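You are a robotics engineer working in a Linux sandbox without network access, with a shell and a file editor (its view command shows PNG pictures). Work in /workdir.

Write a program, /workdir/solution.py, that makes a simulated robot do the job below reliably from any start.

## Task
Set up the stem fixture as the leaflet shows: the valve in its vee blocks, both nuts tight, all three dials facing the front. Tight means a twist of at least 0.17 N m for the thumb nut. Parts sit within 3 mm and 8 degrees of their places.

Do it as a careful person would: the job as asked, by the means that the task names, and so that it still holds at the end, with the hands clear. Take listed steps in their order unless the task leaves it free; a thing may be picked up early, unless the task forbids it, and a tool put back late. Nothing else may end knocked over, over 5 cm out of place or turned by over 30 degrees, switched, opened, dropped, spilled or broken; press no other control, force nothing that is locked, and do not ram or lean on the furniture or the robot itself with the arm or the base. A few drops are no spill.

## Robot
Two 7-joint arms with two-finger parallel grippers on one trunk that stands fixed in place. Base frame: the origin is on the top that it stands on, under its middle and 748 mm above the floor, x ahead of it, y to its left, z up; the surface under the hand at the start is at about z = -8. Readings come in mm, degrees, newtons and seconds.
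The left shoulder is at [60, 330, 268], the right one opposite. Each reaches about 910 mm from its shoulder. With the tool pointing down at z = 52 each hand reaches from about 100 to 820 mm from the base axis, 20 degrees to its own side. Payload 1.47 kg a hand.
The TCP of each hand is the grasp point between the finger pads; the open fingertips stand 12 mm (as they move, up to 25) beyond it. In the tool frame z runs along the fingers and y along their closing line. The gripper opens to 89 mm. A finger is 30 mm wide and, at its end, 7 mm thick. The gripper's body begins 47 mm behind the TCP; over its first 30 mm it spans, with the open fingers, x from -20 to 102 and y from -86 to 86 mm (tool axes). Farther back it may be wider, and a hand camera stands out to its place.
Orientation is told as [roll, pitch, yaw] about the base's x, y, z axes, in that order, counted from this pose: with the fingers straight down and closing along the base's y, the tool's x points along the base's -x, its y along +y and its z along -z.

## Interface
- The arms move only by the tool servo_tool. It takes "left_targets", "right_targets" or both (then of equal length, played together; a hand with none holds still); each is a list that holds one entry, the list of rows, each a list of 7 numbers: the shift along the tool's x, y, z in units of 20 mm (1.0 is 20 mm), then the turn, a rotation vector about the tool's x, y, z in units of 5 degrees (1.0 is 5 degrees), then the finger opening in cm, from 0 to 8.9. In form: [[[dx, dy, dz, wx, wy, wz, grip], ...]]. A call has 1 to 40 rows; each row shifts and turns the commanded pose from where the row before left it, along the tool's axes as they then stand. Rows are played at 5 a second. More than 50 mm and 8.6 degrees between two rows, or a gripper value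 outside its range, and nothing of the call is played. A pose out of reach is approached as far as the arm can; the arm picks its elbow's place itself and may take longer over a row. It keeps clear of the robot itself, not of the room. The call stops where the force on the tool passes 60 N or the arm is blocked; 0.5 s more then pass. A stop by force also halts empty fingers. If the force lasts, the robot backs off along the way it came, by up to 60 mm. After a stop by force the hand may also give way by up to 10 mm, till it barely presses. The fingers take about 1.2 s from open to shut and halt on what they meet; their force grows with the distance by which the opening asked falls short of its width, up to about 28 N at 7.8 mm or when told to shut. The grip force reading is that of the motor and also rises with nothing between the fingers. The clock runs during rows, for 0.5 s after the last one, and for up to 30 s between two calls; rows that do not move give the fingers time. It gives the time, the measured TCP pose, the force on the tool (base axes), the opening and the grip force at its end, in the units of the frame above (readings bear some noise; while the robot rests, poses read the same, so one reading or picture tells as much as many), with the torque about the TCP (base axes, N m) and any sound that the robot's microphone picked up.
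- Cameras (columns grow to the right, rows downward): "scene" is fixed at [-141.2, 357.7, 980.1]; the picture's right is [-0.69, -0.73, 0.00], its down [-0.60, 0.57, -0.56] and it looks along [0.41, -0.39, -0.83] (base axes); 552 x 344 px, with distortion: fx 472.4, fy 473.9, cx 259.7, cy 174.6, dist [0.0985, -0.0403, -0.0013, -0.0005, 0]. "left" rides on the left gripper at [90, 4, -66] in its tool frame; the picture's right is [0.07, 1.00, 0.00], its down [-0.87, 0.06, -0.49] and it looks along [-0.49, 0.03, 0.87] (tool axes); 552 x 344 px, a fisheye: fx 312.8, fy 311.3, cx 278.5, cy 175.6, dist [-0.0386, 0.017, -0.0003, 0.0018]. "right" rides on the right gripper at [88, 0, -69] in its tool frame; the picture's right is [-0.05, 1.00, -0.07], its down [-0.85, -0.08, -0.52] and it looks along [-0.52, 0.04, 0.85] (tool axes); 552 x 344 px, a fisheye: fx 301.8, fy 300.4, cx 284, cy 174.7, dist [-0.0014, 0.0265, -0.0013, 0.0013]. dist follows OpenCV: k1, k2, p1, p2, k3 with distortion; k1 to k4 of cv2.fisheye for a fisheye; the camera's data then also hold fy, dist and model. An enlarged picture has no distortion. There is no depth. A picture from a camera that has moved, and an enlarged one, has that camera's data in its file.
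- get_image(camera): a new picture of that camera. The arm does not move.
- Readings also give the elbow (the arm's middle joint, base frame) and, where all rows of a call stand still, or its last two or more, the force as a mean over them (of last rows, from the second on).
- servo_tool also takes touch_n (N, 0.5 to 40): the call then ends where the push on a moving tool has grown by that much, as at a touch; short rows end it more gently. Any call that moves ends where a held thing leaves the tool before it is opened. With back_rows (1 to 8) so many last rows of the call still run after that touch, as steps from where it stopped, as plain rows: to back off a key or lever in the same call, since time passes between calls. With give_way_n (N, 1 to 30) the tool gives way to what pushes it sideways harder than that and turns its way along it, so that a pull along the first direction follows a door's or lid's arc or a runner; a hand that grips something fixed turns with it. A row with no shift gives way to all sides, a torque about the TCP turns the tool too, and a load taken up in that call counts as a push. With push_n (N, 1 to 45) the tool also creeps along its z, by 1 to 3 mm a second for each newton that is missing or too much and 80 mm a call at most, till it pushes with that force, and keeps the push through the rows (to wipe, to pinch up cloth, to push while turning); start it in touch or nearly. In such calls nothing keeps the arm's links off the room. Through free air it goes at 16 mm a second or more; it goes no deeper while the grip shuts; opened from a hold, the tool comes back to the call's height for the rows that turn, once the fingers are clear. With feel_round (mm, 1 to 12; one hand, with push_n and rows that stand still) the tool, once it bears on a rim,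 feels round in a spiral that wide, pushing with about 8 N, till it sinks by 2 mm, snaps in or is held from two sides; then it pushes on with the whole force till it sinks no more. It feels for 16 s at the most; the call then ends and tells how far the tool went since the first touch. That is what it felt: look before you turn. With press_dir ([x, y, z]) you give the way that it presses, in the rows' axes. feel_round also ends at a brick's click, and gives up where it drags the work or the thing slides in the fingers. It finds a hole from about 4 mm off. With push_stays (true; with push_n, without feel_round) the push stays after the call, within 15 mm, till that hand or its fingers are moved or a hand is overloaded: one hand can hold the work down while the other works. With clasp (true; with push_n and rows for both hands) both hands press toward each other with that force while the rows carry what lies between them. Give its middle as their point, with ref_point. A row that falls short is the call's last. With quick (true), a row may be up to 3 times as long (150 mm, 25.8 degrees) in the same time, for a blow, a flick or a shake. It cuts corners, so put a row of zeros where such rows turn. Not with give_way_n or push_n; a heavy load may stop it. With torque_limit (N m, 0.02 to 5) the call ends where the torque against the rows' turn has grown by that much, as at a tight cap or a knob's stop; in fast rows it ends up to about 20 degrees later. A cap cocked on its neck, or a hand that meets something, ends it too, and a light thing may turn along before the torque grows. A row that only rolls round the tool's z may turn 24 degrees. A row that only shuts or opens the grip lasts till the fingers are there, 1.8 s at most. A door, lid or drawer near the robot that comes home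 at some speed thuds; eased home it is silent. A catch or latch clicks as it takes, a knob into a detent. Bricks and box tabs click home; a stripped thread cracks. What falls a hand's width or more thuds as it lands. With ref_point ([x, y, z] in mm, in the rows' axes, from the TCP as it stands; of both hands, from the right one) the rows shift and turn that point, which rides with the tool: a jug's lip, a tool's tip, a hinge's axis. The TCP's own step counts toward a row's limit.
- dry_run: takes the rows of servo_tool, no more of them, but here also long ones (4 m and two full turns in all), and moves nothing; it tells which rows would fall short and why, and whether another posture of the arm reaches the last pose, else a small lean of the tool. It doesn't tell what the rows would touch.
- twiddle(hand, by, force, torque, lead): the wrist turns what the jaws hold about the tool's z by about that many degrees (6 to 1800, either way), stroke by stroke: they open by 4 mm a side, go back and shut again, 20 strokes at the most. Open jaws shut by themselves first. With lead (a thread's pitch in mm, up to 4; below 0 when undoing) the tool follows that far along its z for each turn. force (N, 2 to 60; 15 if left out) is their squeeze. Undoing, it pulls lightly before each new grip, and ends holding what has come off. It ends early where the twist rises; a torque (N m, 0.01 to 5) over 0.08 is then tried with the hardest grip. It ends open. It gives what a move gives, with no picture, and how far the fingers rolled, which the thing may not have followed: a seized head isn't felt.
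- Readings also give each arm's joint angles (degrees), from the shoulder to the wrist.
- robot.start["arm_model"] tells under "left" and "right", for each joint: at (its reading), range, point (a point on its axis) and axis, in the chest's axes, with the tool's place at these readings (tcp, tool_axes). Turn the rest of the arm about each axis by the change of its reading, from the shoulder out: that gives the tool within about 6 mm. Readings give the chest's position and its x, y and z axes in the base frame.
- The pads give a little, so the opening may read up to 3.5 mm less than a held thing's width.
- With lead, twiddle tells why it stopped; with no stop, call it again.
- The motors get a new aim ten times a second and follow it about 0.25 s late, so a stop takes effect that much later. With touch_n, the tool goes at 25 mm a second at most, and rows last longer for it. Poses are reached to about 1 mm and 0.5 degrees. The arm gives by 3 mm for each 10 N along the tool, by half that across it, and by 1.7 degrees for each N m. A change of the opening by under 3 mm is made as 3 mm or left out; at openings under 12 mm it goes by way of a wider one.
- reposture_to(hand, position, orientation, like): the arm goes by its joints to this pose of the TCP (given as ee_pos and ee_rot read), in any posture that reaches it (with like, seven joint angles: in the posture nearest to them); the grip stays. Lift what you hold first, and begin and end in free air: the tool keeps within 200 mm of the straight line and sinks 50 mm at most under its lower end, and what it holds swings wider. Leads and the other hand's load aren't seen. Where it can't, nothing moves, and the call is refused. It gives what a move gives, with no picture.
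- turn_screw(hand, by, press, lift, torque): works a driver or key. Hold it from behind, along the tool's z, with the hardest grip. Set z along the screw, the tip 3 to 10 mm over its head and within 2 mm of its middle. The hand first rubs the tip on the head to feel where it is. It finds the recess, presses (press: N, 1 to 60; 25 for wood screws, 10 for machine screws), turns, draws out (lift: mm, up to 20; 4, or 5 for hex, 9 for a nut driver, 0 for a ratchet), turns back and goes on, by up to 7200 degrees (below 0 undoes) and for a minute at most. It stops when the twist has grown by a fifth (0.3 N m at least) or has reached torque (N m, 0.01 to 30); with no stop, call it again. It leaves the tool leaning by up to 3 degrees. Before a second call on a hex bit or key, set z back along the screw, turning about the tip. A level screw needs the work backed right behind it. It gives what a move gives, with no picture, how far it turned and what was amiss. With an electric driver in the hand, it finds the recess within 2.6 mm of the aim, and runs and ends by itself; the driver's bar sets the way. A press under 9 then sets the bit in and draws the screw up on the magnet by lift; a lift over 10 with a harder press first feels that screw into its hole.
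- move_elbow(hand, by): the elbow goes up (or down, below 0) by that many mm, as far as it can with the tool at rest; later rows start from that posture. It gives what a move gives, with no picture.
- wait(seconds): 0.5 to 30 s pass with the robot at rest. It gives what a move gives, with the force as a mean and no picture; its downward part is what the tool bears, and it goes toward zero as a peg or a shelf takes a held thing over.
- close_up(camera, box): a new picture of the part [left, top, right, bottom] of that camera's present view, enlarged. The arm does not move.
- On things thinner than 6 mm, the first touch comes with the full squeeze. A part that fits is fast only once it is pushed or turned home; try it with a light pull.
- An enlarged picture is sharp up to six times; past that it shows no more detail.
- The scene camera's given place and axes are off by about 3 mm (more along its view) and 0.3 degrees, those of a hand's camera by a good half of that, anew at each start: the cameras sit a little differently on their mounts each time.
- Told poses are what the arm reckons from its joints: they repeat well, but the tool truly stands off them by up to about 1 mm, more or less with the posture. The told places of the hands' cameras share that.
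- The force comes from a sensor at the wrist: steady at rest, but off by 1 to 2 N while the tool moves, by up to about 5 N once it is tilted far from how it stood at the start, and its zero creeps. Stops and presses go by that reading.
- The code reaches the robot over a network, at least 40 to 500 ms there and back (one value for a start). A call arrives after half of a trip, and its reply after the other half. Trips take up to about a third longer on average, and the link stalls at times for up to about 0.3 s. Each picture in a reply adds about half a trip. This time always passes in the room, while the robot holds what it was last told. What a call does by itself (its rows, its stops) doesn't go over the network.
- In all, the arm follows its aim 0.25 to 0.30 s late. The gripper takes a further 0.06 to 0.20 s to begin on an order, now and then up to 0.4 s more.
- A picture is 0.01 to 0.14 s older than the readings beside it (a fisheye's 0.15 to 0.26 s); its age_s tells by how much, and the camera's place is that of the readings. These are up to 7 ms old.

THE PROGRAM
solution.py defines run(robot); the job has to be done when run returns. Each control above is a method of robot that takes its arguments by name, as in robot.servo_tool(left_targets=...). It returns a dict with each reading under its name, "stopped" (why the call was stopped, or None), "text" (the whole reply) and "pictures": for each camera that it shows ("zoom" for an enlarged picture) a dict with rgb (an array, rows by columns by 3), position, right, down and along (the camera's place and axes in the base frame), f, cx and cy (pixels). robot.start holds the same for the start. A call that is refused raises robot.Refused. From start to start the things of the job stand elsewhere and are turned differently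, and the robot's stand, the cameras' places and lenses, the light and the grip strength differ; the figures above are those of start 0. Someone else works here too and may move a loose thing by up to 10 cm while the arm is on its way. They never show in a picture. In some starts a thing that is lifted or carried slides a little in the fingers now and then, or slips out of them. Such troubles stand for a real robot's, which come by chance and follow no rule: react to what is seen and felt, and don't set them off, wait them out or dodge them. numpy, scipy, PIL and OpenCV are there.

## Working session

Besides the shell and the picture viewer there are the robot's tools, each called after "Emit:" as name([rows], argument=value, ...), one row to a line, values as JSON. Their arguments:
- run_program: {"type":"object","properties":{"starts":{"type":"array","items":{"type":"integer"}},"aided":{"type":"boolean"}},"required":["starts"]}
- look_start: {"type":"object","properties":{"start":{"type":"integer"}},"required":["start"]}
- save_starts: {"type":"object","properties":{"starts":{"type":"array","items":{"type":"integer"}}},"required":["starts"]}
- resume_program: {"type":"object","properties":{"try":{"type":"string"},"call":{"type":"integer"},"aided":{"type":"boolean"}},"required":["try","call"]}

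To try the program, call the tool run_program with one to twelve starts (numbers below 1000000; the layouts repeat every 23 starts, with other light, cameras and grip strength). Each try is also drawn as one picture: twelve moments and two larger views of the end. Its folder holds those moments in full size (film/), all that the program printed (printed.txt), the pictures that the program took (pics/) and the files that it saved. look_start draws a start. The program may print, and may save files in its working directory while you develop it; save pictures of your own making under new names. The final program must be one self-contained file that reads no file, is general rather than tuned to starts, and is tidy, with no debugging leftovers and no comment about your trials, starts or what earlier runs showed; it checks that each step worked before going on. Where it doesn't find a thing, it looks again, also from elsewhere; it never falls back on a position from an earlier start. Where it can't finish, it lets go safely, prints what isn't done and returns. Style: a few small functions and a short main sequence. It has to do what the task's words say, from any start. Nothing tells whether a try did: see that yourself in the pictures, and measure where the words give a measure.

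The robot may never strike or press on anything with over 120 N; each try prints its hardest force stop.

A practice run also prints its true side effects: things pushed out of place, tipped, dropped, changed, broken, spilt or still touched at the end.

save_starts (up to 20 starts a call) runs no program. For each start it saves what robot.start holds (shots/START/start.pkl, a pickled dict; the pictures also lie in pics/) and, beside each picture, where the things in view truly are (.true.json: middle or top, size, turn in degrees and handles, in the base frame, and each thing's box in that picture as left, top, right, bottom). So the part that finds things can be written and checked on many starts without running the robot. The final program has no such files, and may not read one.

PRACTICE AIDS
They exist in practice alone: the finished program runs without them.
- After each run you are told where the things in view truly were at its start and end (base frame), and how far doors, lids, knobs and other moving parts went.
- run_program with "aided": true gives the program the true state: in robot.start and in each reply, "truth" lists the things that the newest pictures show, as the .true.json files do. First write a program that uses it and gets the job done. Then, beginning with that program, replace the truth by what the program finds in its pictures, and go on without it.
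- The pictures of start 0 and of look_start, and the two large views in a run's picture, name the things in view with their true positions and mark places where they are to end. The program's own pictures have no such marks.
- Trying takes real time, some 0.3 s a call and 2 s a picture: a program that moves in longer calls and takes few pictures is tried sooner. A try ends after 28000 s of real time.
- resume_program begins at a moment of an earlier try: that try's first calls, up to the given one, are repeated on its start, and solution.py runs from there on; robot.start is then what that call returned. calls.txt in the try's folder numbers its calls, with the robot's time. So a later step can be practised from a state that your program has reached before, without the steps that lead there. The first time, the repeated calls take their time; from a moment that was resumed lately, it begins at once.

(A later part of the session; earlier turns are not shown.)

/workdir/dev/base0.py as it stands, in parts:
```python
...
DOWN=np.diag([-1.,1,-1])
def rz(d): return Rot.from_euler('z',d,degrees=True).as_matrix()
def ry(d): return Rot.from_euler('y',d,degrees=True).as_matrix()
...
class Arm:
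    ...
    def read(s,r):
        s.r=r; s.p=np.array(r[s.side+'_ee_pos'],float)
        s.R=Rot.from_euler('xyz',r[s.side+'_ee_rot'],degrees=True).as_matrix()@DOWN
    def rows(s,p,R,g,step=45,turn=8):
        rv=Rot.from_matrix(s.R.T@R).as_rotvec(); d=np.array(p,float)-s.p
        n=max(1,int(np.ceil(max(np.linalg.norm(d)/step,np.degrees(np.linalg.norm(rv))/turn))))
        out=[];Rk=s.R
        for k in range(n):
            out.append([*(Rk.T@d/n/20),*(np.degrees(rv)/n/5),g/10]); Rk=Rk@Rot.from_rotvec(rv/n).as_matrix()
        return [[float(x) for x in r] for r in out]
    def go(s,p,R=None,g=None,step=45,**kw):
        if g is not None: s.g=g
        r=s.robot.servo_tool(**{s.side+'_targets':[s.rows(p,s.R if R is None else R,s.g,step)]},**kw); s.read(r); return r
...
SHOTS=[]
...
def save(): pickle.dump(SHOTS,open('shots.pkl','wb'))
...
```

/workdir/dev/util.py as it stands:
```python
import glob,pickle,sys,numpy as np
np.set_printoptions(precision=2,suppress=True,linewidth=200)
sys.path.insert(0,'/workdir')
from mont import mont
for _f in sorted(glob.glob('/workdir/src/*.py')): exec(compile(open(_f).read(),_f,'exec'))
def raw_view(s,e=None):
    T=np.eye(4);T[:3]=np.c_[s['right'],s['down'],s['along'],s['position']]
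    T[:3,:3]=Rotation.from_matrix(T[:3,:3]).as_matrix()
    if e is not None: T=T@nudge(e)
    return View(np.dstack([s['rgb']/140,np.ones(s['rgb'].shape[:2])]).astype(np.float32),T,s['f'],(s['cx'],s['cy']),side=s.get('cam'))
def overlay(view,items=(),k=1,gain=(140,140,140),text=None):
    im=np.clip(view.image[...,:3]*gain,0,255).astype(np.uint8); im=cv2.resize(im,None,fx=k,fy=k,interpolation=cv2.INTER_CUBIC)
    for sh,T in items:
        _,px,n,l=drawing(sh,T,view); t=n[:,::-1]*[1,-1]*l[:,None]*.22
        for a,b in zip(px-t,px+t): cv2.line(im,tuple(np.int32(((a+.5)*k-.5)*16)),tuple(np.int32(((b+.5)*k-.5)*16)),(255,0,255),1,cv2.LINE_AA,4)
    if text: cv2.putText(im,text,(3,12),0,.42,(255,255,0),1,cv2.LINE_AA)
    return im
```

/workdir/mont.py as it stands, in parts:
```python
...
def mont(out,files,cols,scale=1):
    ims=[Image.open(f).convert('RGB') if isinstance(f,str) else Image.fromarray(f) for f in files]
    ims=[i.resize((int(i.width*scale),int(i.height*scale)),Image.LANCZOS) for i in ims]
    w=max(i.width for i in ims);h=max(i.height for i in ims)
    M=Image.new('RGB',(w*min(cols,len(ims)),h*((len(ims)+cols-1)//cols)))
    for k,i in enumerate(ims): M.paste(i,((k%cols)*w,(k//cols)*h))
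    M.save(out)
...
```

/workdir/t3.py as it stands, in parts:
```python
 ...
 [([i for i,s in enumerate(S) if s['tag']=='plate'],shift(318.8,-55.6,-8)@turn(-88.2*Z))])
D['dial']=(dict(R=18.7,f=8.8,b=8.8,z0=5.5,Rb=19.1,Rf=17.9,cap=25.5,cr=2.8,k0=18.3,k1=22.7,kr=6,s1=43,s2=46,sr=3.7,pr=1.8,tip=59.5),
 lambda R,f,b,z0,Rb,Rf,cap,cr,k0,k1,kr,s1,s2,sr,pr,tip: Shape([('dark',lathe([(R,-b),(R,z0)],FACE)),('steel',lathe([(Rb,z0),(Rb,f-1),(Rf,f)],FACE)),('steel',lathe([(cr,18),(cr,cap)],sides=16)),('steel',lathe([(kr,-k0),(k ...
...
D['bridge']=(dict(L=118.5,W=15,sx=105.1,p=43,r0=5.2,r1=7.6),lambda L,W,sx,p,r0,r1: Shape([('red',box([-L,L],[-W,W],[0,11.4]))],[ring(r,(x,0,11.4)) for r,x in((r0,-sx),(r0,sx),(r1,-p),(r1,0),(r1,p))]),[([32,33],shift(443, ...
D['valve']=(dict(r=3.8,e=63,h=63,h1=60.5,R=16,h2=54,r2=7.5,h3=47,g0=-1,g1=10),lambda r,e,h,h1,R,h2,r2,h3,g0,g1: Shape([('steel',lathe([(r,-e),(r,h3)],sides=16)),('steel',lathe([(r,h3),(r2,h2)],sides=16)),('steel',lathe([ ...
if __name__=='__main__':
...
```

View /workdir/pics/v.png

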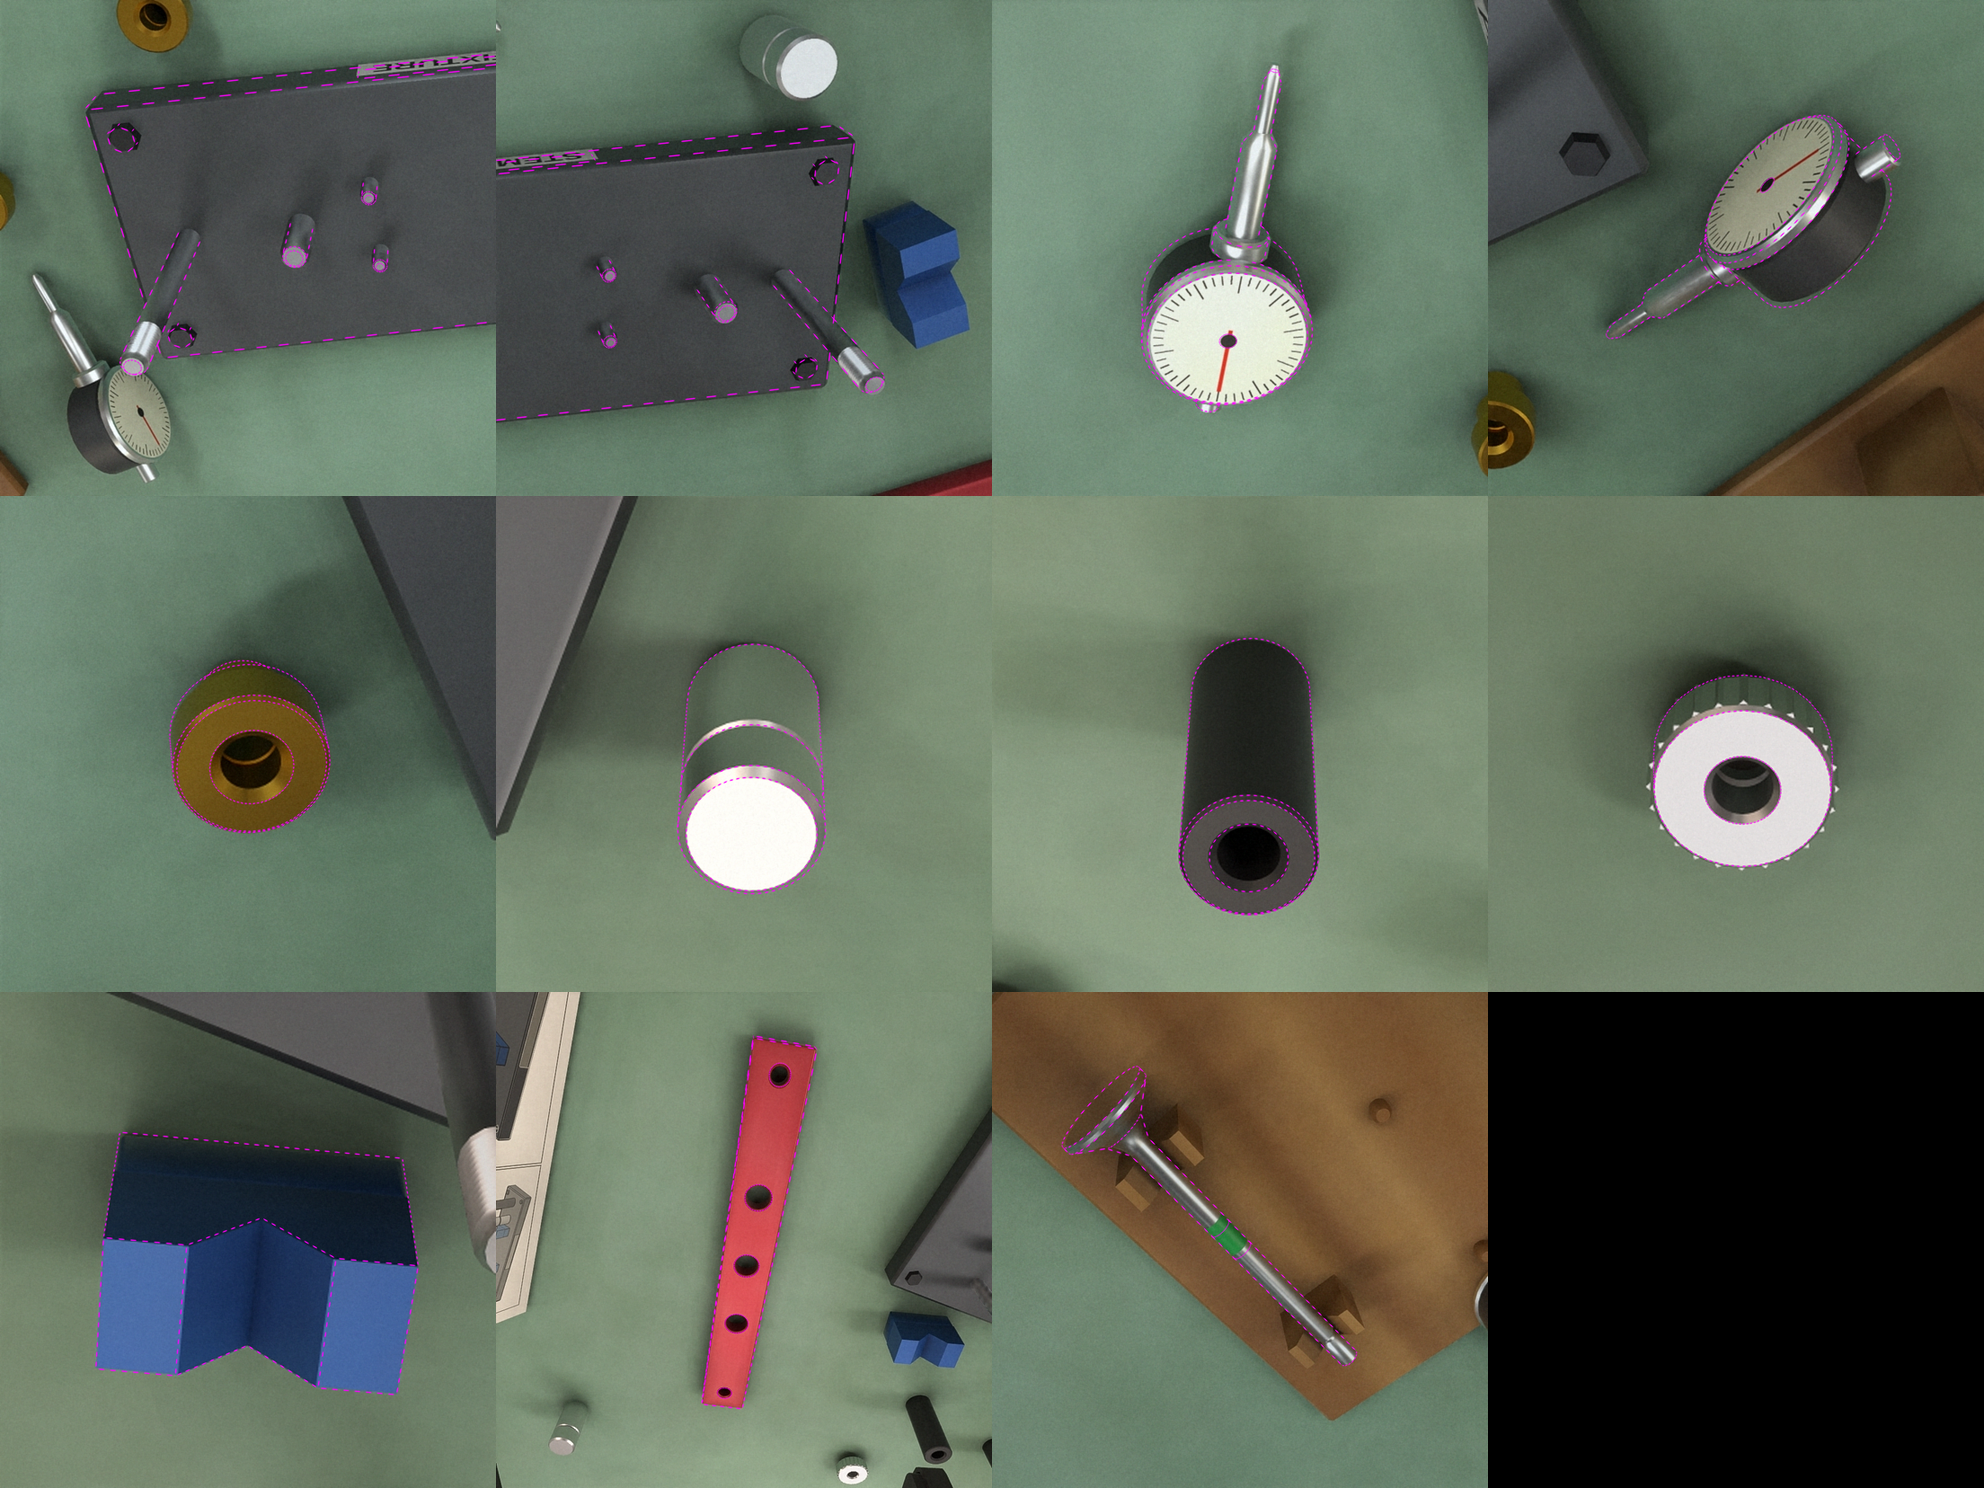

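```bash
cd /workdir; sed -i "s/dict(R=18.7,f=8.8/dict(R=18.1,f=8.8/; s/dict(r=3.8,e=63/dict(r=3.35,e=63/" t3.py; (OMP_NUM_THREADS=1 OPENBLAS_NUM_THREADS=1 python3 t3.py 3 dial bush stop pillar nut vee bridge valve plate > t3.out 2>&1 &) 
cat dev/base0.py > solution.py; cat >> solution.py <<'E'
def run(robot):
    import os,socket
    print('wall',time.time(),os.cpu_count(),socket.gethostname(),os.getcwd())
    L=Arm(robot,'left');R=Arm(robot,'right')
    for a,sg in((L,1),(R,-1)):
        t=time.time()
        r=robot.reposture_to(hand=a.side,position=[330,sg*300,380],orientation=[0,0,sg*90]); a.read(r); print('repost',time.time()-t,r['t'],r[a.side+'_joint angles'])
    for a,sg in((L,1),(R,-1)):
        a.go([330,sg*200,380],rz(sg*40)@ry(22)@DOWN)
        z=robot.close_up(camera=a.side,box=[40,0,512,300])['pictures']['zoom'];z.update(cam=a.side,p=a.p,R=a.R);SHOTS.append(z)
        a.go([330,sg*20,330],rz(sg*0)@ry(-8)@DOWN)
        z=robot.close_up(camera=a.side,box=[126,20,426,280])['pictures']['zoom'];z.update(cam=a.side,p=a.p,R=a.R);SHOTS.append(z)
        a.go([330,sg*100,330],rz(sg*90)@DOWN)
        a.go([250,sg*100,330],rz(sg*180)@DOWN)
        z=robot.close_up(camera=a.side,box=[100,0,452,300])['pictures']['zoom'];z.update(cam=a.side,p=a.p,R=a.R);SHOTS.append(z)
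        a.go([330,sg*400,380],rz(sg*90)@DOWN)
    def dry(a,way):
        p,Rr=a.p,a.R;rows=[]
        for q,Q in way:
            rows.append([float(v) for v in [*(Rr.T@(q-p)/20),*(Rot.from_matrix(Rr.T@Q).as_rotvec(degrees=True)/5),5]]);p,Rr=np.array(q),Q
        t=time.time()
        try: r=robot.dry_run(**{a.side+'_targets':[rows]})
        except robot.Refused as e: r='REF '+str(e)
        print(round(time.time()-t,2),way[-1][0],r)
    dry(R,[([300,0,100],R.R)])
    dry(R,[([885,-76,150],R.R),([885,-76,40],R.R)])
    dry(R,[([870,-80,150],rz(17)@ry(-35)@rz(-107)@DOWN),([870,-80,40],rz(17)@ry(-35)@rz(-107)@DOWN)])
    dry(R,[([300,-200,150],R.R),([90,-231,150],R.R),([90,-231,20],R.R)])
    dry(R,[([300,-200,150],R.R),([65,-41,150],rz(-170)@DOWN),([65,-41,40],rz(-170)@DOWN)])
    dry(L,[([300,0,150],rz(170)@DOWN),([200,-150,150],rz(230)@DOWN),([90,-231,150],rz(230)@DOWN),([90,-231,20],rz(230)@DOWN)])
    dry(R,[([330,-400,380],rz(40)@DOWN)])
    dry(R,[([330,-400,180],rz(-170)@DOWN),([163,-385,20],rz(-208)@DOWN)])
    dry(R,[([330,300,380],R.R)])
    save();print('wall',time.time())
E
```

```text
(no output)
```

Emit:
run_program(starts=[0,2,7,31], aided=true)

```text
start 0: the program ran to its end; ended at 34 s after 27 calls; force stops 0; side effects: none; picture: runs/007_start0/film.png
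truly, at the start (base frame, mm): vee block middle [266.0, 415.0, 8.0], turned -97.0 degrees; end stop middle [509.0, 274.0, 11.0], turned -79.0 degrees; spacer pillar middle [273.0, 158.0, 17.0], turned -9.0 degrees; vee block middle [318.0, 98.0, 8.0], turned -71.0 degrees; end stop middle [242.0, 42.0, 11.0], turned 67.0 degrees; spacer pillar middle [189.0, 171.0, 17.0], turned 163.0 degrees; gauge bridge middle [443.0, 99.0, -2.0], turned -74.0 degrees; setting valve middle [291.0, -403.0, 20.0], turned -91.0 degrees; gauge bush middle [484.0, -202.0, 1.0], turned -180.0 degrees; dial gauge middle [378.0, -207.0, 6.0], turned -146.0 degrees; gauge bush middle [306.0, -226.0, 1.0], turned -104.0 degrees; dial gauge middle [208.0, -81.0, 1.0], turned 148.0 degrees; gauge bush middle [251.0, -157.0, 1.0], turned -40.0 degrees; dial gauge middle [382.0, -496.0, 8.0], turned -177.0 degrees; thumb nut middle [223.0, 340.0, -1.0], turned -143.0 degrees; thumb nut middle [284.0, 237.0, -1.0], turned 113.0 degrees
truly, at the end (base frame, mm): vee block middle [266.0, 415.0, 8.0], turned -97.0 degrees; end stop middle [509.0, 274.0, 11.0], turned -79.0 degrees; spacer pillar middle [273.0, 158.0, 17.0], turned -9.0 degrees; vee block middle [318.0, 98.0, 8.0], turned -71.0 degrees; end stop middle [242.0, 42.0, 11.0], turned 67.0 degrees; spacer pillar middle [189.0, 171.0, 17.0], turned 163.0 degrees; gauge bridge middle [443.0, 99.0, -2.0], turned -74.0 degrees; setting valve middle [291.0, -403.0, 20.0], turned -91.0 degrees; gauge bush middle [484.0, -202.0, 1.0], turned -180.0 degrees; dial gauge middle [378.0, -207.0, 6.0], turned -146.0 degrees; gauge bush middle [306.0, -226.0, 1.0], turned -104.0 degrees; dial gauge middle [208.0, -81.0, 1.0], turned 148.0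 degrees; gauge bush middle [251.0, -157.0, 1.0], turned -40.0 degrees; dial gauge middle [382.0, -496.0, 8.0], turned -177.0 degrees; thumb nut middle [223.0, 340.0, -1.0], turned -143.0 degrees; thumb nut middle [284.0, 237.0, -1.0], turned 113.0 degrees
bout the base axes)', 'right hand would fall short': 'row 1 (row 1: the arm is stretched; short by 76.0 mm and 0.0 degrees; no clear posture reaches the last pose from here; it does with the tool turned by [30.0, 0.0, 0.0] degrees about the base axes)', 'truth': [{'name': 'vee block', 'centre': [266.0, 415.0, 8.0], 'size': [19.0, 39.0, 32.0], 'yaw': -97.0, 'tilt': 0, 'foot_top_z': [-8.0, 24.0]}, {'name': 'end stop', 'centre': [509.0, 274.0, 11.0], 'size': [19.0, 19.0, 37.0], 'yaw': -79.0, 'tilt': 0, 'foot_top_z': [-8.0, 30.0]}, {'name': 'spacer pillar', 'centre': [273.0, 158.0, 17.0], 'size': [19.0, 18.0, 50.0], 'yaw': -9.0, 'tilt': 0, 'foot_top_z': [-8.0, 42.0]}, {'name': 'vee block', 'centre': [318.0, 98.0, 8.0], 'size': [19.0, 39.0, 32.0], 'yaw': -71.0, 'tilt': 0, 'foot_top_z': [-8.0, 24.0]}, {'name': 'end stop', 'centre': [242.0, 42.0, 11.0], 'size': [19.0, 19.0, 37.0], 'yaw': 67.0, 'tilt': 0, 'foot_top_z': [-8.0, 30.0]}, {'name': 'spacer pillar', 'centre': [189.0, 171.0, 17.0], 'size': [19.0, 18.0, 50.0], 'yaw': 163.0, 'tilt': 0, 'foot_top_z': [-8.0, 42.0]}, {'name': 'gauge bridge', 'centre': [443.0, 99.0, -2.0], 'size': [237.0, 30.0, 11.0], 'yaw': -74.0, 'tilt': 0, 'foot_top_z': [-8.0, 3.0]}, {'name': 'setting valve', 'centre': [291.0, -403.0, 20.0], 'size': [32.0, 32.0, 126.0], 'yaw': -91.0, 'tilt': 90, 'foot_top_z': [4.0, 36.0]}, {'name': 'gauge bush', 'centre': [484.0, -202.0, 1.0], 'size': [21.0, 20.0, 19.0], 'yaw': -180.0, 'tilt': 0, 'foot_top_z': [-8.0, 11.0]}, {'name': 'dial gauge', 'centre': [378.0, -207.0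, 6.0], 'size': [38.0, 18.0, 85.0], 'yaw': -146.0, 'tilt': 75, 'foot_top_z': [-24.0, 35.0]}, {'name': 'gauge bush', 'centre': [306.0, -226.0, 1.0], 'size': [21.0, 20.0, 19.0], 'yaw': -104.0, 'tilt': 0, 'foot_top_z': [-8.0, 11.0]}, {'name': 'dial gauge', 'centre': [208.0, -81.0, 1.0], 'size': [38.0, 18.0, 85.0], 'yaw': 148.0, 'tilt': 90, 'foot_top_z': [-8.0, 10.0]}, {'name': 'gauge bush', 'centre': [251.0, -157.0, 1.0], 'size': [21.0, 20.0, 19.0], 'yaw': -40.0, 'tilt': 0, 'foot_top_z': [-8.0, 11.0]}, {'name': 'dial gauge', 'centre': [382.0, -496.0, 8.0], 'size': [38.0, 18.0, 85.0], 'yaw': -177.0, 'tilt': 90, 'foot_top_z': [0.0, 17.0]}, {'name': 'thumb nut', 'centre': [223.0, 340.0, -1.0], 'size': [24.0, 23.0, 14.0], 'yaw': -143.0, 'tilt': 0, 'foot_top_z': [-8.0, 6.0]}, {'name': 'thumb nut', 'centre': [284.0, 237.0, -1.0], 'size': [24.0, 23.0, 14.0], 'yaw': 113.0, 'tilt': 0, 'foot_top_z': [-8.0, 6.0]}], 'pictures': {}}
wall 1799061783.1507227

start 2: the program ran to its end; ended at 33 s after 27 calls; force stops 0; side effects: none; picture: runs/007_start2/film.png
truly, at the start (base frame, mm): vee block middle [265.0, 102.0, 15.0], turned -81.0 degrees; end stop middle [443.0, -40.0, 17.0], turned 149.0 degrees; spacer pillar middle [353.0, 191.0, 24.0], turned -114.0 degrees; vee block middle [390.0, -44.0, 15.0], turned -34.0 degrees; end stop middle [162.0, 152.0, 17.0], turned 76.0 degrees; spacer pillar middle [133.0, 95.0, 24.0], turned -84.0 degrees; gauge bridge middle [483.0, 351.0, 4.0], turned 124.0 degrees; setting valve middle [233.0, -425.0, 27.0], turned -111.0 degrees; gauge bush middle [473.0, 13.0, 8.0], turned 29.0 degrees; dial gauge middle [442.0, -127.0, 7.0], turned -108.0 degrees; gauge bush middle [466.0, -435.0, 8.0], turned -171.0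 degrees; dial gauge middle [450.0, -282.0, 7.0], turned 171.0 degrees; gauge bush middle [339.0, -323.0, 16.0], turned -98.0 degrees; dial gauge middle [394.0, -255.0, 12.0], turned -122.0 degrees; thumb nut middle [234.0, 194.0, 5.0], turned -94.0 degrees; thumb nut middle [454.0, 140.0, 5.0], turned 59.0 degrees
truly, at the end (base frame, mm): vee block middle [265.0, 102.0, 15.0], turned -81.0 degrees; end stop middle [443.0, -40.0, 17.0], turned 149.0 degrees; spacer pillar middle [353.0, 191.0, 24.0], turned -114.0 degrees; vee block middle [390.0, -44.0, 15.0], turned -34.0 degrees; end stop middle [162.0, 152.0, 17.0], turned 76.0 degrees; spacer pillar middle [133.0, 95.0, 24.0], turned -84.0 degrees; gauge bridge middle [483.0, 351.0, 4.0], turned 124.0 degrees; setting valve middle [233.0, -425.0, 27.0], turned -111.0 degrees; gauge bush middle [473.0, 13.0, 8.0], turned 29.0 degrees; dial gauge middle [442.0, -127.0, 7.0], turned -108.0 degrees; gauge bush middle [466.0, -435.0, 8.0], turned -171.0 degrees; dial gauge middle [450.0, -282.0, 7.0], turned 171.0 degrees; gauge bush middle [339.0, -323.0, 16.0], turned -98.0 degrees; dial gauge middle [394.0, -255.0, 12.0], turned -122.0 degrees; thumb nut middle [234.0, 194.0, 5.0], turned -94.0 degrees; thumb nut middle [454.0, 140.0, 5.0], turned 59.0 degrees
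the base axes)', 'right hand would fall short': 'row 1 (row 1: the arm is stretched; short by 72.0 mm and 0.0 degrees; no clear posture reaches the last pose from here; it does with the tool turned by [30.0, 0.0, 0.0] degrees about the base axes)', 'truth': [{'name': 'vee block', 'centre': [265.0, 102.0, 15.0], 'size': [20.0, 41.0, 33.0], 'yaw': -81.0, 'tilt': 0, 'foot_top_z': [-2.0, 31.0]}, {'name': 'end stop', 'centre': [443.0, -40.0, 17.0], 'size': [20.0, 20.0, 39.0], 'yaw': 149.0, 'tilt': 0, 'foot_top_z': [-2.0, 37.0]}, {'name': 'spacer pillar', 'centre': [353.0, 191.0, 24.0], 'size': [20.0, 19.0, 52.0], 'yaw': -114.0, 'tilt': 0, 'foot_top_z': [-2.0, 50.0]}, {'name': 'vee block', 'centre': [390.0, -44.0, 15.0], 'size': [20.0, 41.0, 33.0], 'yaw': -34.0, 'tilt': 0, 'foot_top_z': [-2.0, 31.0]}, {'name': 'end stop', 'centre': [162.0, 152.0, 17.0], 'size': [20.0, 20.0, 39.0], 'yaw': 76.0, 'tilt': 0, 'foot_top_z': [-2.0, 37.0]}, {'name': 'spacer pillar', 'centre': [133.0, 95.0, 24.0], 'size': [20.0, 19.0, 52.0], 'yaw': -84.0, 'tilt': 0, 'foot_top_z': [-2.0, 50.0]}, {'name': 'gauge bridge', 'centre': [483.0, 351.0, 4.0], 'size': [250.0, 31.0, 12.0], 'yaw': 124.0, 'tilt': 0, 'foot_top_z': [-2.0, 10.0]}, {'name': 'setting valve', 'centre': [233.0, -425.0, 27.0], 'size': [33.0, 33.0, 133.0], 'yaw': -111.0, 'tilt': 90, 'foot_top_z': [10.0, 44.0]}, {'name': 'gauge bush', 'centre': [473.0, 13.0, 8.0], 'size': [22.0, 21.0, 20.0], 'yaw': 29.0, 'tilt': 0, 'foot_top_z': [-2.0, 18.0]}, {'name': 'dial gauge', 'centre': [442.0, -127.0, 7.0], 'size': [40.0, 19.0, 89.0], 'yaw': -108.0, 'tilt': 90, 'foot_top_z': [-2.0, 17.0]}, {'name': 'gauge bush', 'centre': [466.0, -435.0, 8.0], 'size': [22.0, 21.0, 20.0], 'yaw': -171.0, 'tilt': 0, 'foot_top_z': [-2.0, 18.0]}, {'name': 'dial gauge', 'centre':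 [450.0, -282.0, 7.0], 'size': [40.0, 19.0, 89.0], 'yaw': 171.0, 'tilt': 90, 'foot_top_z': [-2.0, 17.0]}, {'name': 'gauge bush', 'centre': [339.0, -323.0, 16.0], 'size': [22.0, 21.0, 20.0], 'yaw': -98.0, 'tilt': 0, 'foot_top_z': [6.0, 25.0]}, {'name': 'dial gauge', 'centre': [394.0, -255.0, 12.0], 'size': [40.0, 19.0, 89.0], 'yaw': -122.0, 'tilt': 75, 'foot_top_z': [-19.0, 43.0]}, {'name': 'thumb nut', 'centre': [234.0, 194.0, 5.0], 'size': [26.0, 24.0, 15.0], 'yaw': -94.0, 'tilt': 0, 'foot_top_z': [-2.0, 13.0]}, {'name': 'thumb nut', 'centre': [454.0, 140.0, 5.0], 'size': [26.0, 24.0, 15.0], 'yaw': 59.0, 'tilt': 0, 'foot_top_z': [-2.0, 13.0]}], 'pictures': {}}
wall 1799061786.9154923

start 7: the program ran to its end; ended at 36 s after 27 calls; force stops 0; side effects: none; picture: runs/007_start7/film.png
truly, at the start (base frame, mm): vee block middle [439.0, -100.0, 13.0], turned 24.0 degrees; end stop middle [383.0, 7.0, 16.0], turned -77.0 degrees; spacer pillar middle [202.0, 275.0, 22.0], turned -4.0 degrees; vee block middle [327.0, 3.0, 13.0], turned -126.0 degrees; end stop middle [246.0, 138.0, 16.0], turned -145.0 degrees; spacer pillar middle [215.0, -105.0, 22.0], turned 170.0 degrees; gauge bridge middle [444.0, 263.0, 2.0], turned -72.0 degrees; setting valve middle [263.0, -490.0, 25.0], turned -164.0 degrees; gauge bush middle [235.0, -585.0, 14.0], turned 157.0 degrees; dial gauge middle [164.0, -473.0, 5.0], turned 144.0 degrees; gauge bush middle [296.0, -572.0, 14.0], turned 144.0 degrees; dial gauge middle [483.0, -486.0, 5.0], turned 0.0 degrees; gauge bush middle [415.0, -670.0, 6.0], turned -147.0 degrees; dial gauge middle [333.0, -290.0, 39.0], turned 23.0 degrees; thumb nut middle [367.0, 87.0, 3.0], turned -88.0 degrees;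 thumb nut middle [340.0, 170.0, 3.0], turned -72.0 degrees
truly, at the end (base frame, mm): vee block middle [439.0, -100.0, 13.0], turned 24.0 degrees; end stop middle [383.0, 7.0, 16.0], turned -77.0 degrees; spacer pillar middle [202.0, 275.0, 22.0], turned -4.0 degrees; vee block middle [327.0, 3.0, 13.0], turned -126.0 degrees; end stop middle [246.0, 138.0, 16.0], turned -145.0 degrees; spacer pillar middle [215.0, -105.0, 22.0], turned 170.0 degrees; gauge bridge middle [444.0, 263.0, 2.0], turned -72.0 degrees; setting valve middle [263.0, -490.0, 25.0], turned -164.0 degrees; gauge bush middle [235.0, -585.0, 14.0], turned 157.0 degrees; dial gauge middle [164.0, -473.0, 5.0], turned 144.0 degrees; gauge bush middle [296.0, -572.0, 14.0], turned 144.0 degrees; dial gauge middle [483.0, -486.0, 5.0], turned 0.0 degrees; gauge bush middle [415.0, -670.0, 6.0], turned -147.0 degrees; dial gauge middle [333.0, -290.0, 39.0], turned 23.0 degrees; thumb nut middle [367.0, 87.0, 3.0], turned -88.0 degrees; thumb nut middle [340.0, 170.0, 3.0], turned -72.0 degrees
 about the base axes)', 'right hand would fall short': 'row 1 (row 1: the arm is stretched; short by 73.0 mm and 0.0 degrees; no clear posture reaches the last pose from here; it does with the tool turned by [30.0, 0.0, 0.0] degrees about the base axes)', 'truth': [{'name': 'vee block', 'centre': [439.0, -100.0, 13.0], 'size': [20.0, 42.0, 34.0], 'yaw': 24.0, 'tilt': 0, 'foot_top_z': [-4.0, 29.0]}, {'name': 'end stop', 'centre': [383.0, 7.0, 16.0], 'size': [20.0, 20.0, 40.0], 'yaw': -77.0, 'tilt': 0, 'foot_top_z': [-4.0, 35.0]}, {'name': 'spacer pillar', 'centre': [202.0, 275.0, 22.0], 'size': [20.0, 19.0, 53.0], 'yaw': -4.0, 'tilt': 0, 'foot_top_z': [-4.0, 48.0]}, {'name': 'vee block', 'centre': [327.0,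 3.0, 13.0], 'size': [20.0, 42.0, 34.0], 'yaw': -126.0, 'tilt': 0, 'foot_top_z': [-4.0, 29.0]}, {'name': 'end stop', 'centre': [246.0, 138.0, 16.0], 'size': [20.0, 20.0, 40.0], 'yaw': -145.0, 'tilt': 0, 'foot_top_z': [-4.0, 35.0]}, {'name': 'spacer pillar', 'centre': [215.0, -105.0, 22.0], 'size': [20.0, 19.0, 53.0], 'yaw': 170.0, 'tilt': 0, 'foot_top_z': [-4.0, 48.0]}, {'name': 'gauge bridge', 'centre': [444.0, 263.0, 2.0], 'size': [251.0, 32.0, 12.0], 'yaw': -72.0, 'tilt': 0, 'foot_top_z': [-4.0, 8.0]}, {'name': 'setting valve', 'centre': [263.0, -490.0, 25.0], 'size': [34.0, 34.0, 133.0], 'yaw': -164.0, 'tilt': 90, 'foot_top_z': [8.0, 42.0]}, {'name': 'gauge bush', 'centre': [235.0, -585.0, 14.0], 'size': [22.0, 21.0, 20.0], 'yaw': 157.0, 'tilt': 0, 'foot_top_z': [4.0, 23.0]}, {'name': 'dial gauge', 'centre': [164.0, -473.0, 5.0], 'size': [40.0, 19.0, 90.0], 'yaw': 144.0, 'tilt': 90, 'foot_top_z': [-4.0, 15.0]}, {'name': 'gauge bush', 'centre': [296.0, -572.0, 14.0], 'size': [22.0, 21.0, 20.0], 'yaw': 144.0, 'tilt': 0, 'foot_top_z': [4.0, 23.0]}, {'name': 'dial gauge', 'centre': [483.0, -486.0, 5.0], 'size': [40.0, 19.0, 90.0], 'yaw': 0.0, 'tilt': 90, 'foot_top_z': [-4.0, 15.0]}, {'name': 'gauge bush', 'centre': [415.0, -670.0, 6.0], 'size': [22.0, 21.0, 20.0], 'yaw': -147.0, 'tilt': 0, 'foot_top_z': [-4.0, 15.0]}, {'name': 'dial gauge', 'centre': [333.0, -290.0, 39.0], 'size': [40.0, 19.0, 90.0], 'yaw': 23.0, 'tilt': 105, 'foot_top_z': [8.0, 71.0]}, {'name': 'thumb nut', 'centre': [367.0, 87.0, 3.0], 'size': [26.0, 24.0, 15.0], 'yaw': -88.0, 'tilt': 0, 'foot_top_z': [-4.0, 11.0]}, {'name': 'thumb nut', 'centre': [340.0, 170.0, 3.0], 'size': [26.0, 24.0, 15.0], 'yaw': -72.0, 'tilt': 0, 'foot_top_z': [-4.0, 11.0]}], 'pictures': {}}
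wall 1799061787.645815

start 31: the program ran to its end; ended at 39 s after 27 calls; force stops 0; side effects: none; picture: runs/007_start31/film.png
truly, at the start (base frame, mm): vee block middle [217.0, -47.0, 11.0], turned -96.0 degrees; end stop middle [209.0, 223.0, 14.0], turned -177.0 degrees; spacer pillar middle [226.0, 322.0, 20.0], turned 92.0 degrees; vee block middle [194.0, 16.0, 11.0], turned -125.0 degrees; end stop middle [447.0, -180.0, 14.0], turned 50.0 degrees; spacer pillar middle [510.0, 163.0, 20.0], turned 46.0 degrees; gauge bridge middle [476.0, 51.0, 1.0], turned 175.0 degrees; setting valve middle [194.0, -473.0, 23.0], turned -113.0 degrees; gauge bush middle [464.0, -502.0, 4.0], turned -5.0 degrees; dial gauge middle [213.0, -350.0, 6.0], turned 51.0 degrees; gauge bush middle [90.0, -231.0, 4.0], turned 82.0 degrees; dial gauge middle [385.0, -327.0, 4.0], turned -98.0 degrees; gauge bush middle [390.0, -230.0, 4.0], turned 171.0 degrees; dial gauge middle [290.0, -533.0, 12.0], turned -154.0 degrees; thumb nut middle [169.0, 152.0, 2.0], turned -104.0 degrees; thumb nut middle [299.0, 185.0, 2.0], turned -102.0 degrees
truly, at the end (base frame, mm): vee block middle [217.0, -47.0, 11.0], turned -96.0 degrees; end stop middle [209.0, 223.0, 14.0], turned -177.0 degrees; spacer pillar middle [226.0, 322.0, 20.0], turned 92.0 degrees; vee block middle [194.0, 16.0, 11.0], turned -125.0 degrees; end stop middle [447.0, -180.0, 14.0], turned 50.0 degrees; spacer pillar middle [510.0, 163.0, 20.0], turned 46.0 degrees; gauge bridge middle [476.0, 51.0, 1.0], turned 175.0 degrees; setting valve middle [194.0, -473.0, 23.0], turned -113.0 degrees; gauge bush middle [464.0, -502.0, 4.0], turned -5.0 degrees; dial gauge middle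 [213.0, -350.0, 6.0], turned 51.0 degrees; gauge bush middle [90.0, -231.0, 4.0], turned 82.0 degrees; dial gauge middle [385.0, -327.0, 4.0], turned -98.0 degrees; gauge bush middle [390.0, -230.0, 4.0], turned 171.0 degrees; dial gauge middle [290.0, -533.0, 12.0], turned -154.0 degrees; thumb nut middle [169.0, 152.0, 2.0], turned -104.0 degrees; thumb nut middle [299.0, 185.0, 2.0], turned -102.0 degrees
about the base axes)', 'right hand would fall short': 'row 1 (row 1: the arm is stretched; short by 75.0 mm and 0.0 degrees; no clear posture reaches the last pose from here; it does with the tool turned by [30.0, 0.0, 0.0] degrees about the base axes)', 'truth': [{'name': 'vee block', 'centre': [217.0, -47.0, 11.0], 'size': [19.0, 40.0, 33.0], 'yaw': -96.0, 'tilt': 0, 'foot_top_z': [-5.0, 28.0]}, {'name': 'end stop', 'centre': [209.0, 223.0, 14.0], 'size': [19.0, 19.0, 39.0], 'yaw': -177.0, 'tilt': 0, 'foot_top_z': [-5.0, 33.0]}, {'name': 'spacer pillar', 'centre': [226.0, 322.0, 20.0], 'size': [19.0, 18.0, 51.0], 'yaw': 92.0, 'tilt': 0, 'foot_top_z': [-5.0, 46.0]}, {'name': 'vee block', 'centre': [194.0, 16.0, 11.0], 'size': [19.0, 40.0, 33.0], 'yaw': -125.0, 'tilt': 0, 'foot_top_z': [-5.0, 28.0]}, {'name': 'end stop', 'centre': [447.0, -180.0, 14.0], 'size': [19.0, 19.0, 39.0], 'yaw': 50.0, 'tilt': 0, 'foot_top_z': [-5.0, 33.0]}, {'name': 'spacer pillar', 'centre': [510.0, 163.0, 20.0], 'size': [19.0, 18.0, 51.0], 'yaw': 46.0, 'tilt': 0, 'foot_top_z': [-5.0, 46.0]}, {'name': 'gauge bridge', 'centre': [476.0, 51.0, 1.0], 'size': [245.0, 31.0, 12.0], 'yaw': 175.0, 'tilt': 0, 'foot_top_z': [-5.0, 6.0]}, {'name': 'setting valve', 'centre': [194.0, -473.0, 23.0], 'size': [33.0, 33.0, 130.0], 'yaw': -113.0, 'tilt': 90, 'foot_top_z': [7.0, 40.0]}, {'name': 'gauge bush',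 'centre': [464.0, -502.0, 4.0], 'size': [21.0, 20.0, 19.0], 'yaw': -5.0, 'tilt': 0, 'foot_top_z': [-5.0, 14.0]}, {'name': 'dial gauge', 'centre': [213.0, -350.0, 6.0], 'size': [39.0, 18.0, 88.0], 'yaw': 51.0, 'tilt': 78, 'foot_top_z': [-16.0, 29.0]}, {'name': 'gauge bush', 'centre': [90.0, -231.0, 4.0], 'size': [21.0, 20.0, 19.0], 'yaw': 82.0, 'tilt': 0, 'foot_top_z': [-5.0, 14.0]}, {'name': 'dial gauge', 'centre': [385.0, -327.0, 4.0], 'size': [39.0, 18.0, 88.0], 'yaw': -98.0, 'tilt': 90, 'foot_top_z': [-5.0, 13.0]}, {'name': 'gauge bush', 'centre': [390.0, -230.0, 4.0], 'size': [21.0, 20.0, 19.0], 'yaw': 171.0, 'tilt': 0, 'foot_top_z': [-5.0, 14.0]}, {'name': 'dial gauge', 'centre': [290.0, -533.0, 12.0], 'size': [39.0, 18.0, 88.0], 'yaw': -154.0, 'tilt': 90, 'foot_top_z': [3.0, 21.0]}, {'name': 'thumb nut', 'centre': [169.0, 152.0, 2.0], 'size': [25.0, 24.0, 14.0], 'yaw': -104.0, 'tilt': 0, 'foot_top_z': [-5.0, 9.0]}, {'name': 'thumb nut', 'centre': [299.0, 185.0, 2.0], 'size': [25.0, 24.0, 14.0], 'yaw': -102.0, 'tilt': 0, 'foot_top_z': [-5.0, 9.0]}], 'pictures': {}}
wall 1799061790.3816757
```

```bash
cd /workdir; sed "s/'truth'.*//; s/', '[a-z]* hand would.*//" runs/007_start0/printed.txt; grep -h wall runs/007_*/printed.txt; cat t3.out; python3 -c "
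import pickle;from mont import mont
S=pickle.load(open('runs/007_start0/shots.pkl','rb'));T=pickle.load(open('runs/007_start7/shots.pkl','rb'));U=pickle.load(open('runs/007_start2/shots.pkl','rb'))
mont('pics/v.png',[s['rgb'] for s in S+[T[4],T[2],U[4]]],3,1)"
```

```text
wall 1799061756.1629753 2 vm /workdir/runs/007_start0
repost 1.2050673961639404 2.0 [-11.4, -39.8, 11.0, 125.3, 6.9, 93.9, -92.5]
repost 1.1681184768676758 4.0 [1.8, -38.7, 2.6, 125.3, 1.8, 93.5, -85.9]
0.29 [300, 0, 100] {'stopped': None, 'text': 'every row is in reach', 'every row is in reach': '', 
0.4 [885, -76, 40] {'stopped': None, 'text': 'right hand would fall short: row 1, 2 (row 1: the arm is stretched; short by 186.0 mm and 0.0 degrees; no clear posture reaches the last pose from here)
0.15 [870, -80, 40] {'stopped': None, 'text': 'every row is in reach', 'every row is in reach': '', 
0.4 [90, -231, 20] {'stopped': None, 'text': "right hand would fall short: row 2, 3 (row 2: the arm would meet the robot's body; short by 35.0 mm and 0.0 degrees; no clear posture reaches the last pose from here; it does with the tool turned by [-15.0, 0.0, 0.0] degrees about the base axes)", 'right hand would fall short': "row 2, 3 (row 2: the arm would meet the robot's body; short by 35.0 mm and 0.0 degrees; no clear posture reaches the last pose from here; it does with the tool turned by [-15.0, 0.0, 0.0] degrees about the base axes)", 
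0.52 [65, -41, 40] {'stopped': None, 'text': "right hand would fall short: row 3 (row 3: the arm would meet the robot's body; short by 24.0 mm and 0.0 degrees; no clear posture reaches the last pose from here; it does with the tool turned by [30.0, 5.0, 0.0] degrees about the base axes)", 'right hand would fall short': "row 3 (row 3: the arm would meet the robot's body; short by 24.0 mm and 0.0 degrees; no clear posture reaches the last pose from here; it does with the tool turned by [30.0, 5.0, 0.0] degrees about the base axes)", 
0.51 [90, -231, 20] {'stopped': None, 'text': 'left hand would fall short: row 3, 4 (row 3: the arm would meet the other arm; short by 50.0 mm and 0.0 degrees; no clear posture reaches the last pose from here; it does with the tool turned by [-15.0, -1.0, 0.0] degrees about the base axes)
0.14 [330, -400, 380] {'stopped': None, 'text': 'every row is in reach', 'every row is in reach': '', 
0.39 [163, -385, 20] {'stopped': None, 'text': 'right hand would fall short: row 2 (row 2: joint 2, 4 at its end (1 is at the shoulder); short by 67.0 mm and 11.0 degrees; no clear posture reaches the last pose from here; it does with the tool turned by [-4.0, 14.0, 0.0] degrees about the base axes)
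0.42 [330, 300, 380] {'stopped': None, 'text': 'right hand would fall short: row 1 (row 1: the arm is stretched; short by 76.0 mm and 0.0 degrees; no clear posture reaches the last pose from here; it does with the tool turned by [30.0, 0.0, 0.0] degrees about the base axes)
wall 1799061783.1507227
wall 1799061756.1629753 2 vm /workdir/runs/007_start0
wall 1799061783.1507227
wall 1799061760.1147678 2 vm /workdir/runs/007_start2
wall 1799061786.9154923
wall 1799061760.687973 2 vm /workdir/runs/007_start31
wall 1799061790.3816757
wall 1799061759.0341356 2 vm /workdir/runs/007_start7
wall 1799061787.645815
dial {'R': 17.65, 'f': 8.88, 'b': 8.95, 'z0': 5.2, 'Rb': 18.95, 'Rf': 17.97, 'cap': 25.27, 'cr': 2.22, 'k0': 17.63, 'k1': 22.1, 'kr': 6.52, 's1': 42.93, 's2': 46.0, 'sr': 3.85, 'pr': 1.05, 'tip': 60.16} [array([198.15, -95.17,   0.08]), array([ 393.1 , -201.16,    7.84])] [0.72 0.54 0.57 0.5 ]
bush {'R': 10.3, 'c': 0.5, 'h': 11.12, 'r0': 1.88, 'r1': 5.42} [array([ 250.56, -156.27,  -10.03])] [0.85 0.65]
stop {'R': 9.5, 'c': 1.18, 'g': 25.3} [array([241.18,  43.25, -10.48])] [0.2 0.7]
pillar {'R': 9.2, 'c': 0.5, 'r0': 5.35, 'r1': 5.35} [array([272.71, 157.46,  -5.74])] [0.89 0.86]
nut {'R': 12.0, 'c': 0.5, 'h': 5.3, 'r0': 4.97, 'r1': 5.0} [array([284.41, 236.59,  -6.58])] [0.83 0.82]
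vee {'t': 9.35, 'w': 19.6, 'v': 9.0, 'b': 22.67} [array([318.38,  97.29,  -7.71])] [0.92 0.8 ]
bridge {'L': 118.27, 'W': 14.64, 'sx': 104.65, 'p': 43.0, 'r0': 5.5, 'r1': 7.83} [array([442.49,  98.36,  -8.52])] [0.78 0.83]
valve {'r': 2.97, 'e': 63.6, 'h': 61.8, 'h1': 60.5, 'R': 15.61, 'h2': 55.56, 'r2': 7.27, 'h3': 48.59, 'g0': 0.8, 'g1': 9.4} [array([ 290.07, -402.77,   18.27])] [0.68 0.54]
plate {'L': 126.45, 'W': 46.7, 'h': 15.23, 'sx': 104.95, 'sz': 94.95, 'sr': 3.7, 'st': 2.9, 'sc': 1.1, 'a': 67.69, 'b': 78.96, 'pz': 40.9, 'pr': 3.7, 'pt': 3.17, 'pc': 0.7, 'vx': 42.85, 'vy': 12.15, 'vz': 27.93, 'vr': 2.22, 'vt': 1.7, 'bx': 116.7, 'by': 36.44, 'bz': 19.19, 'br': 4.78, 'lx': 39.96, 'l0': 1.59, 'l1': 12.02} [array([318.57, -55.9 ,  -7.35])] [0.49 0.56 0.61 0.69 0.52 0.59 0.56 0.62 0.56 0.61 0.62 0.65 0.56 0.66]
```

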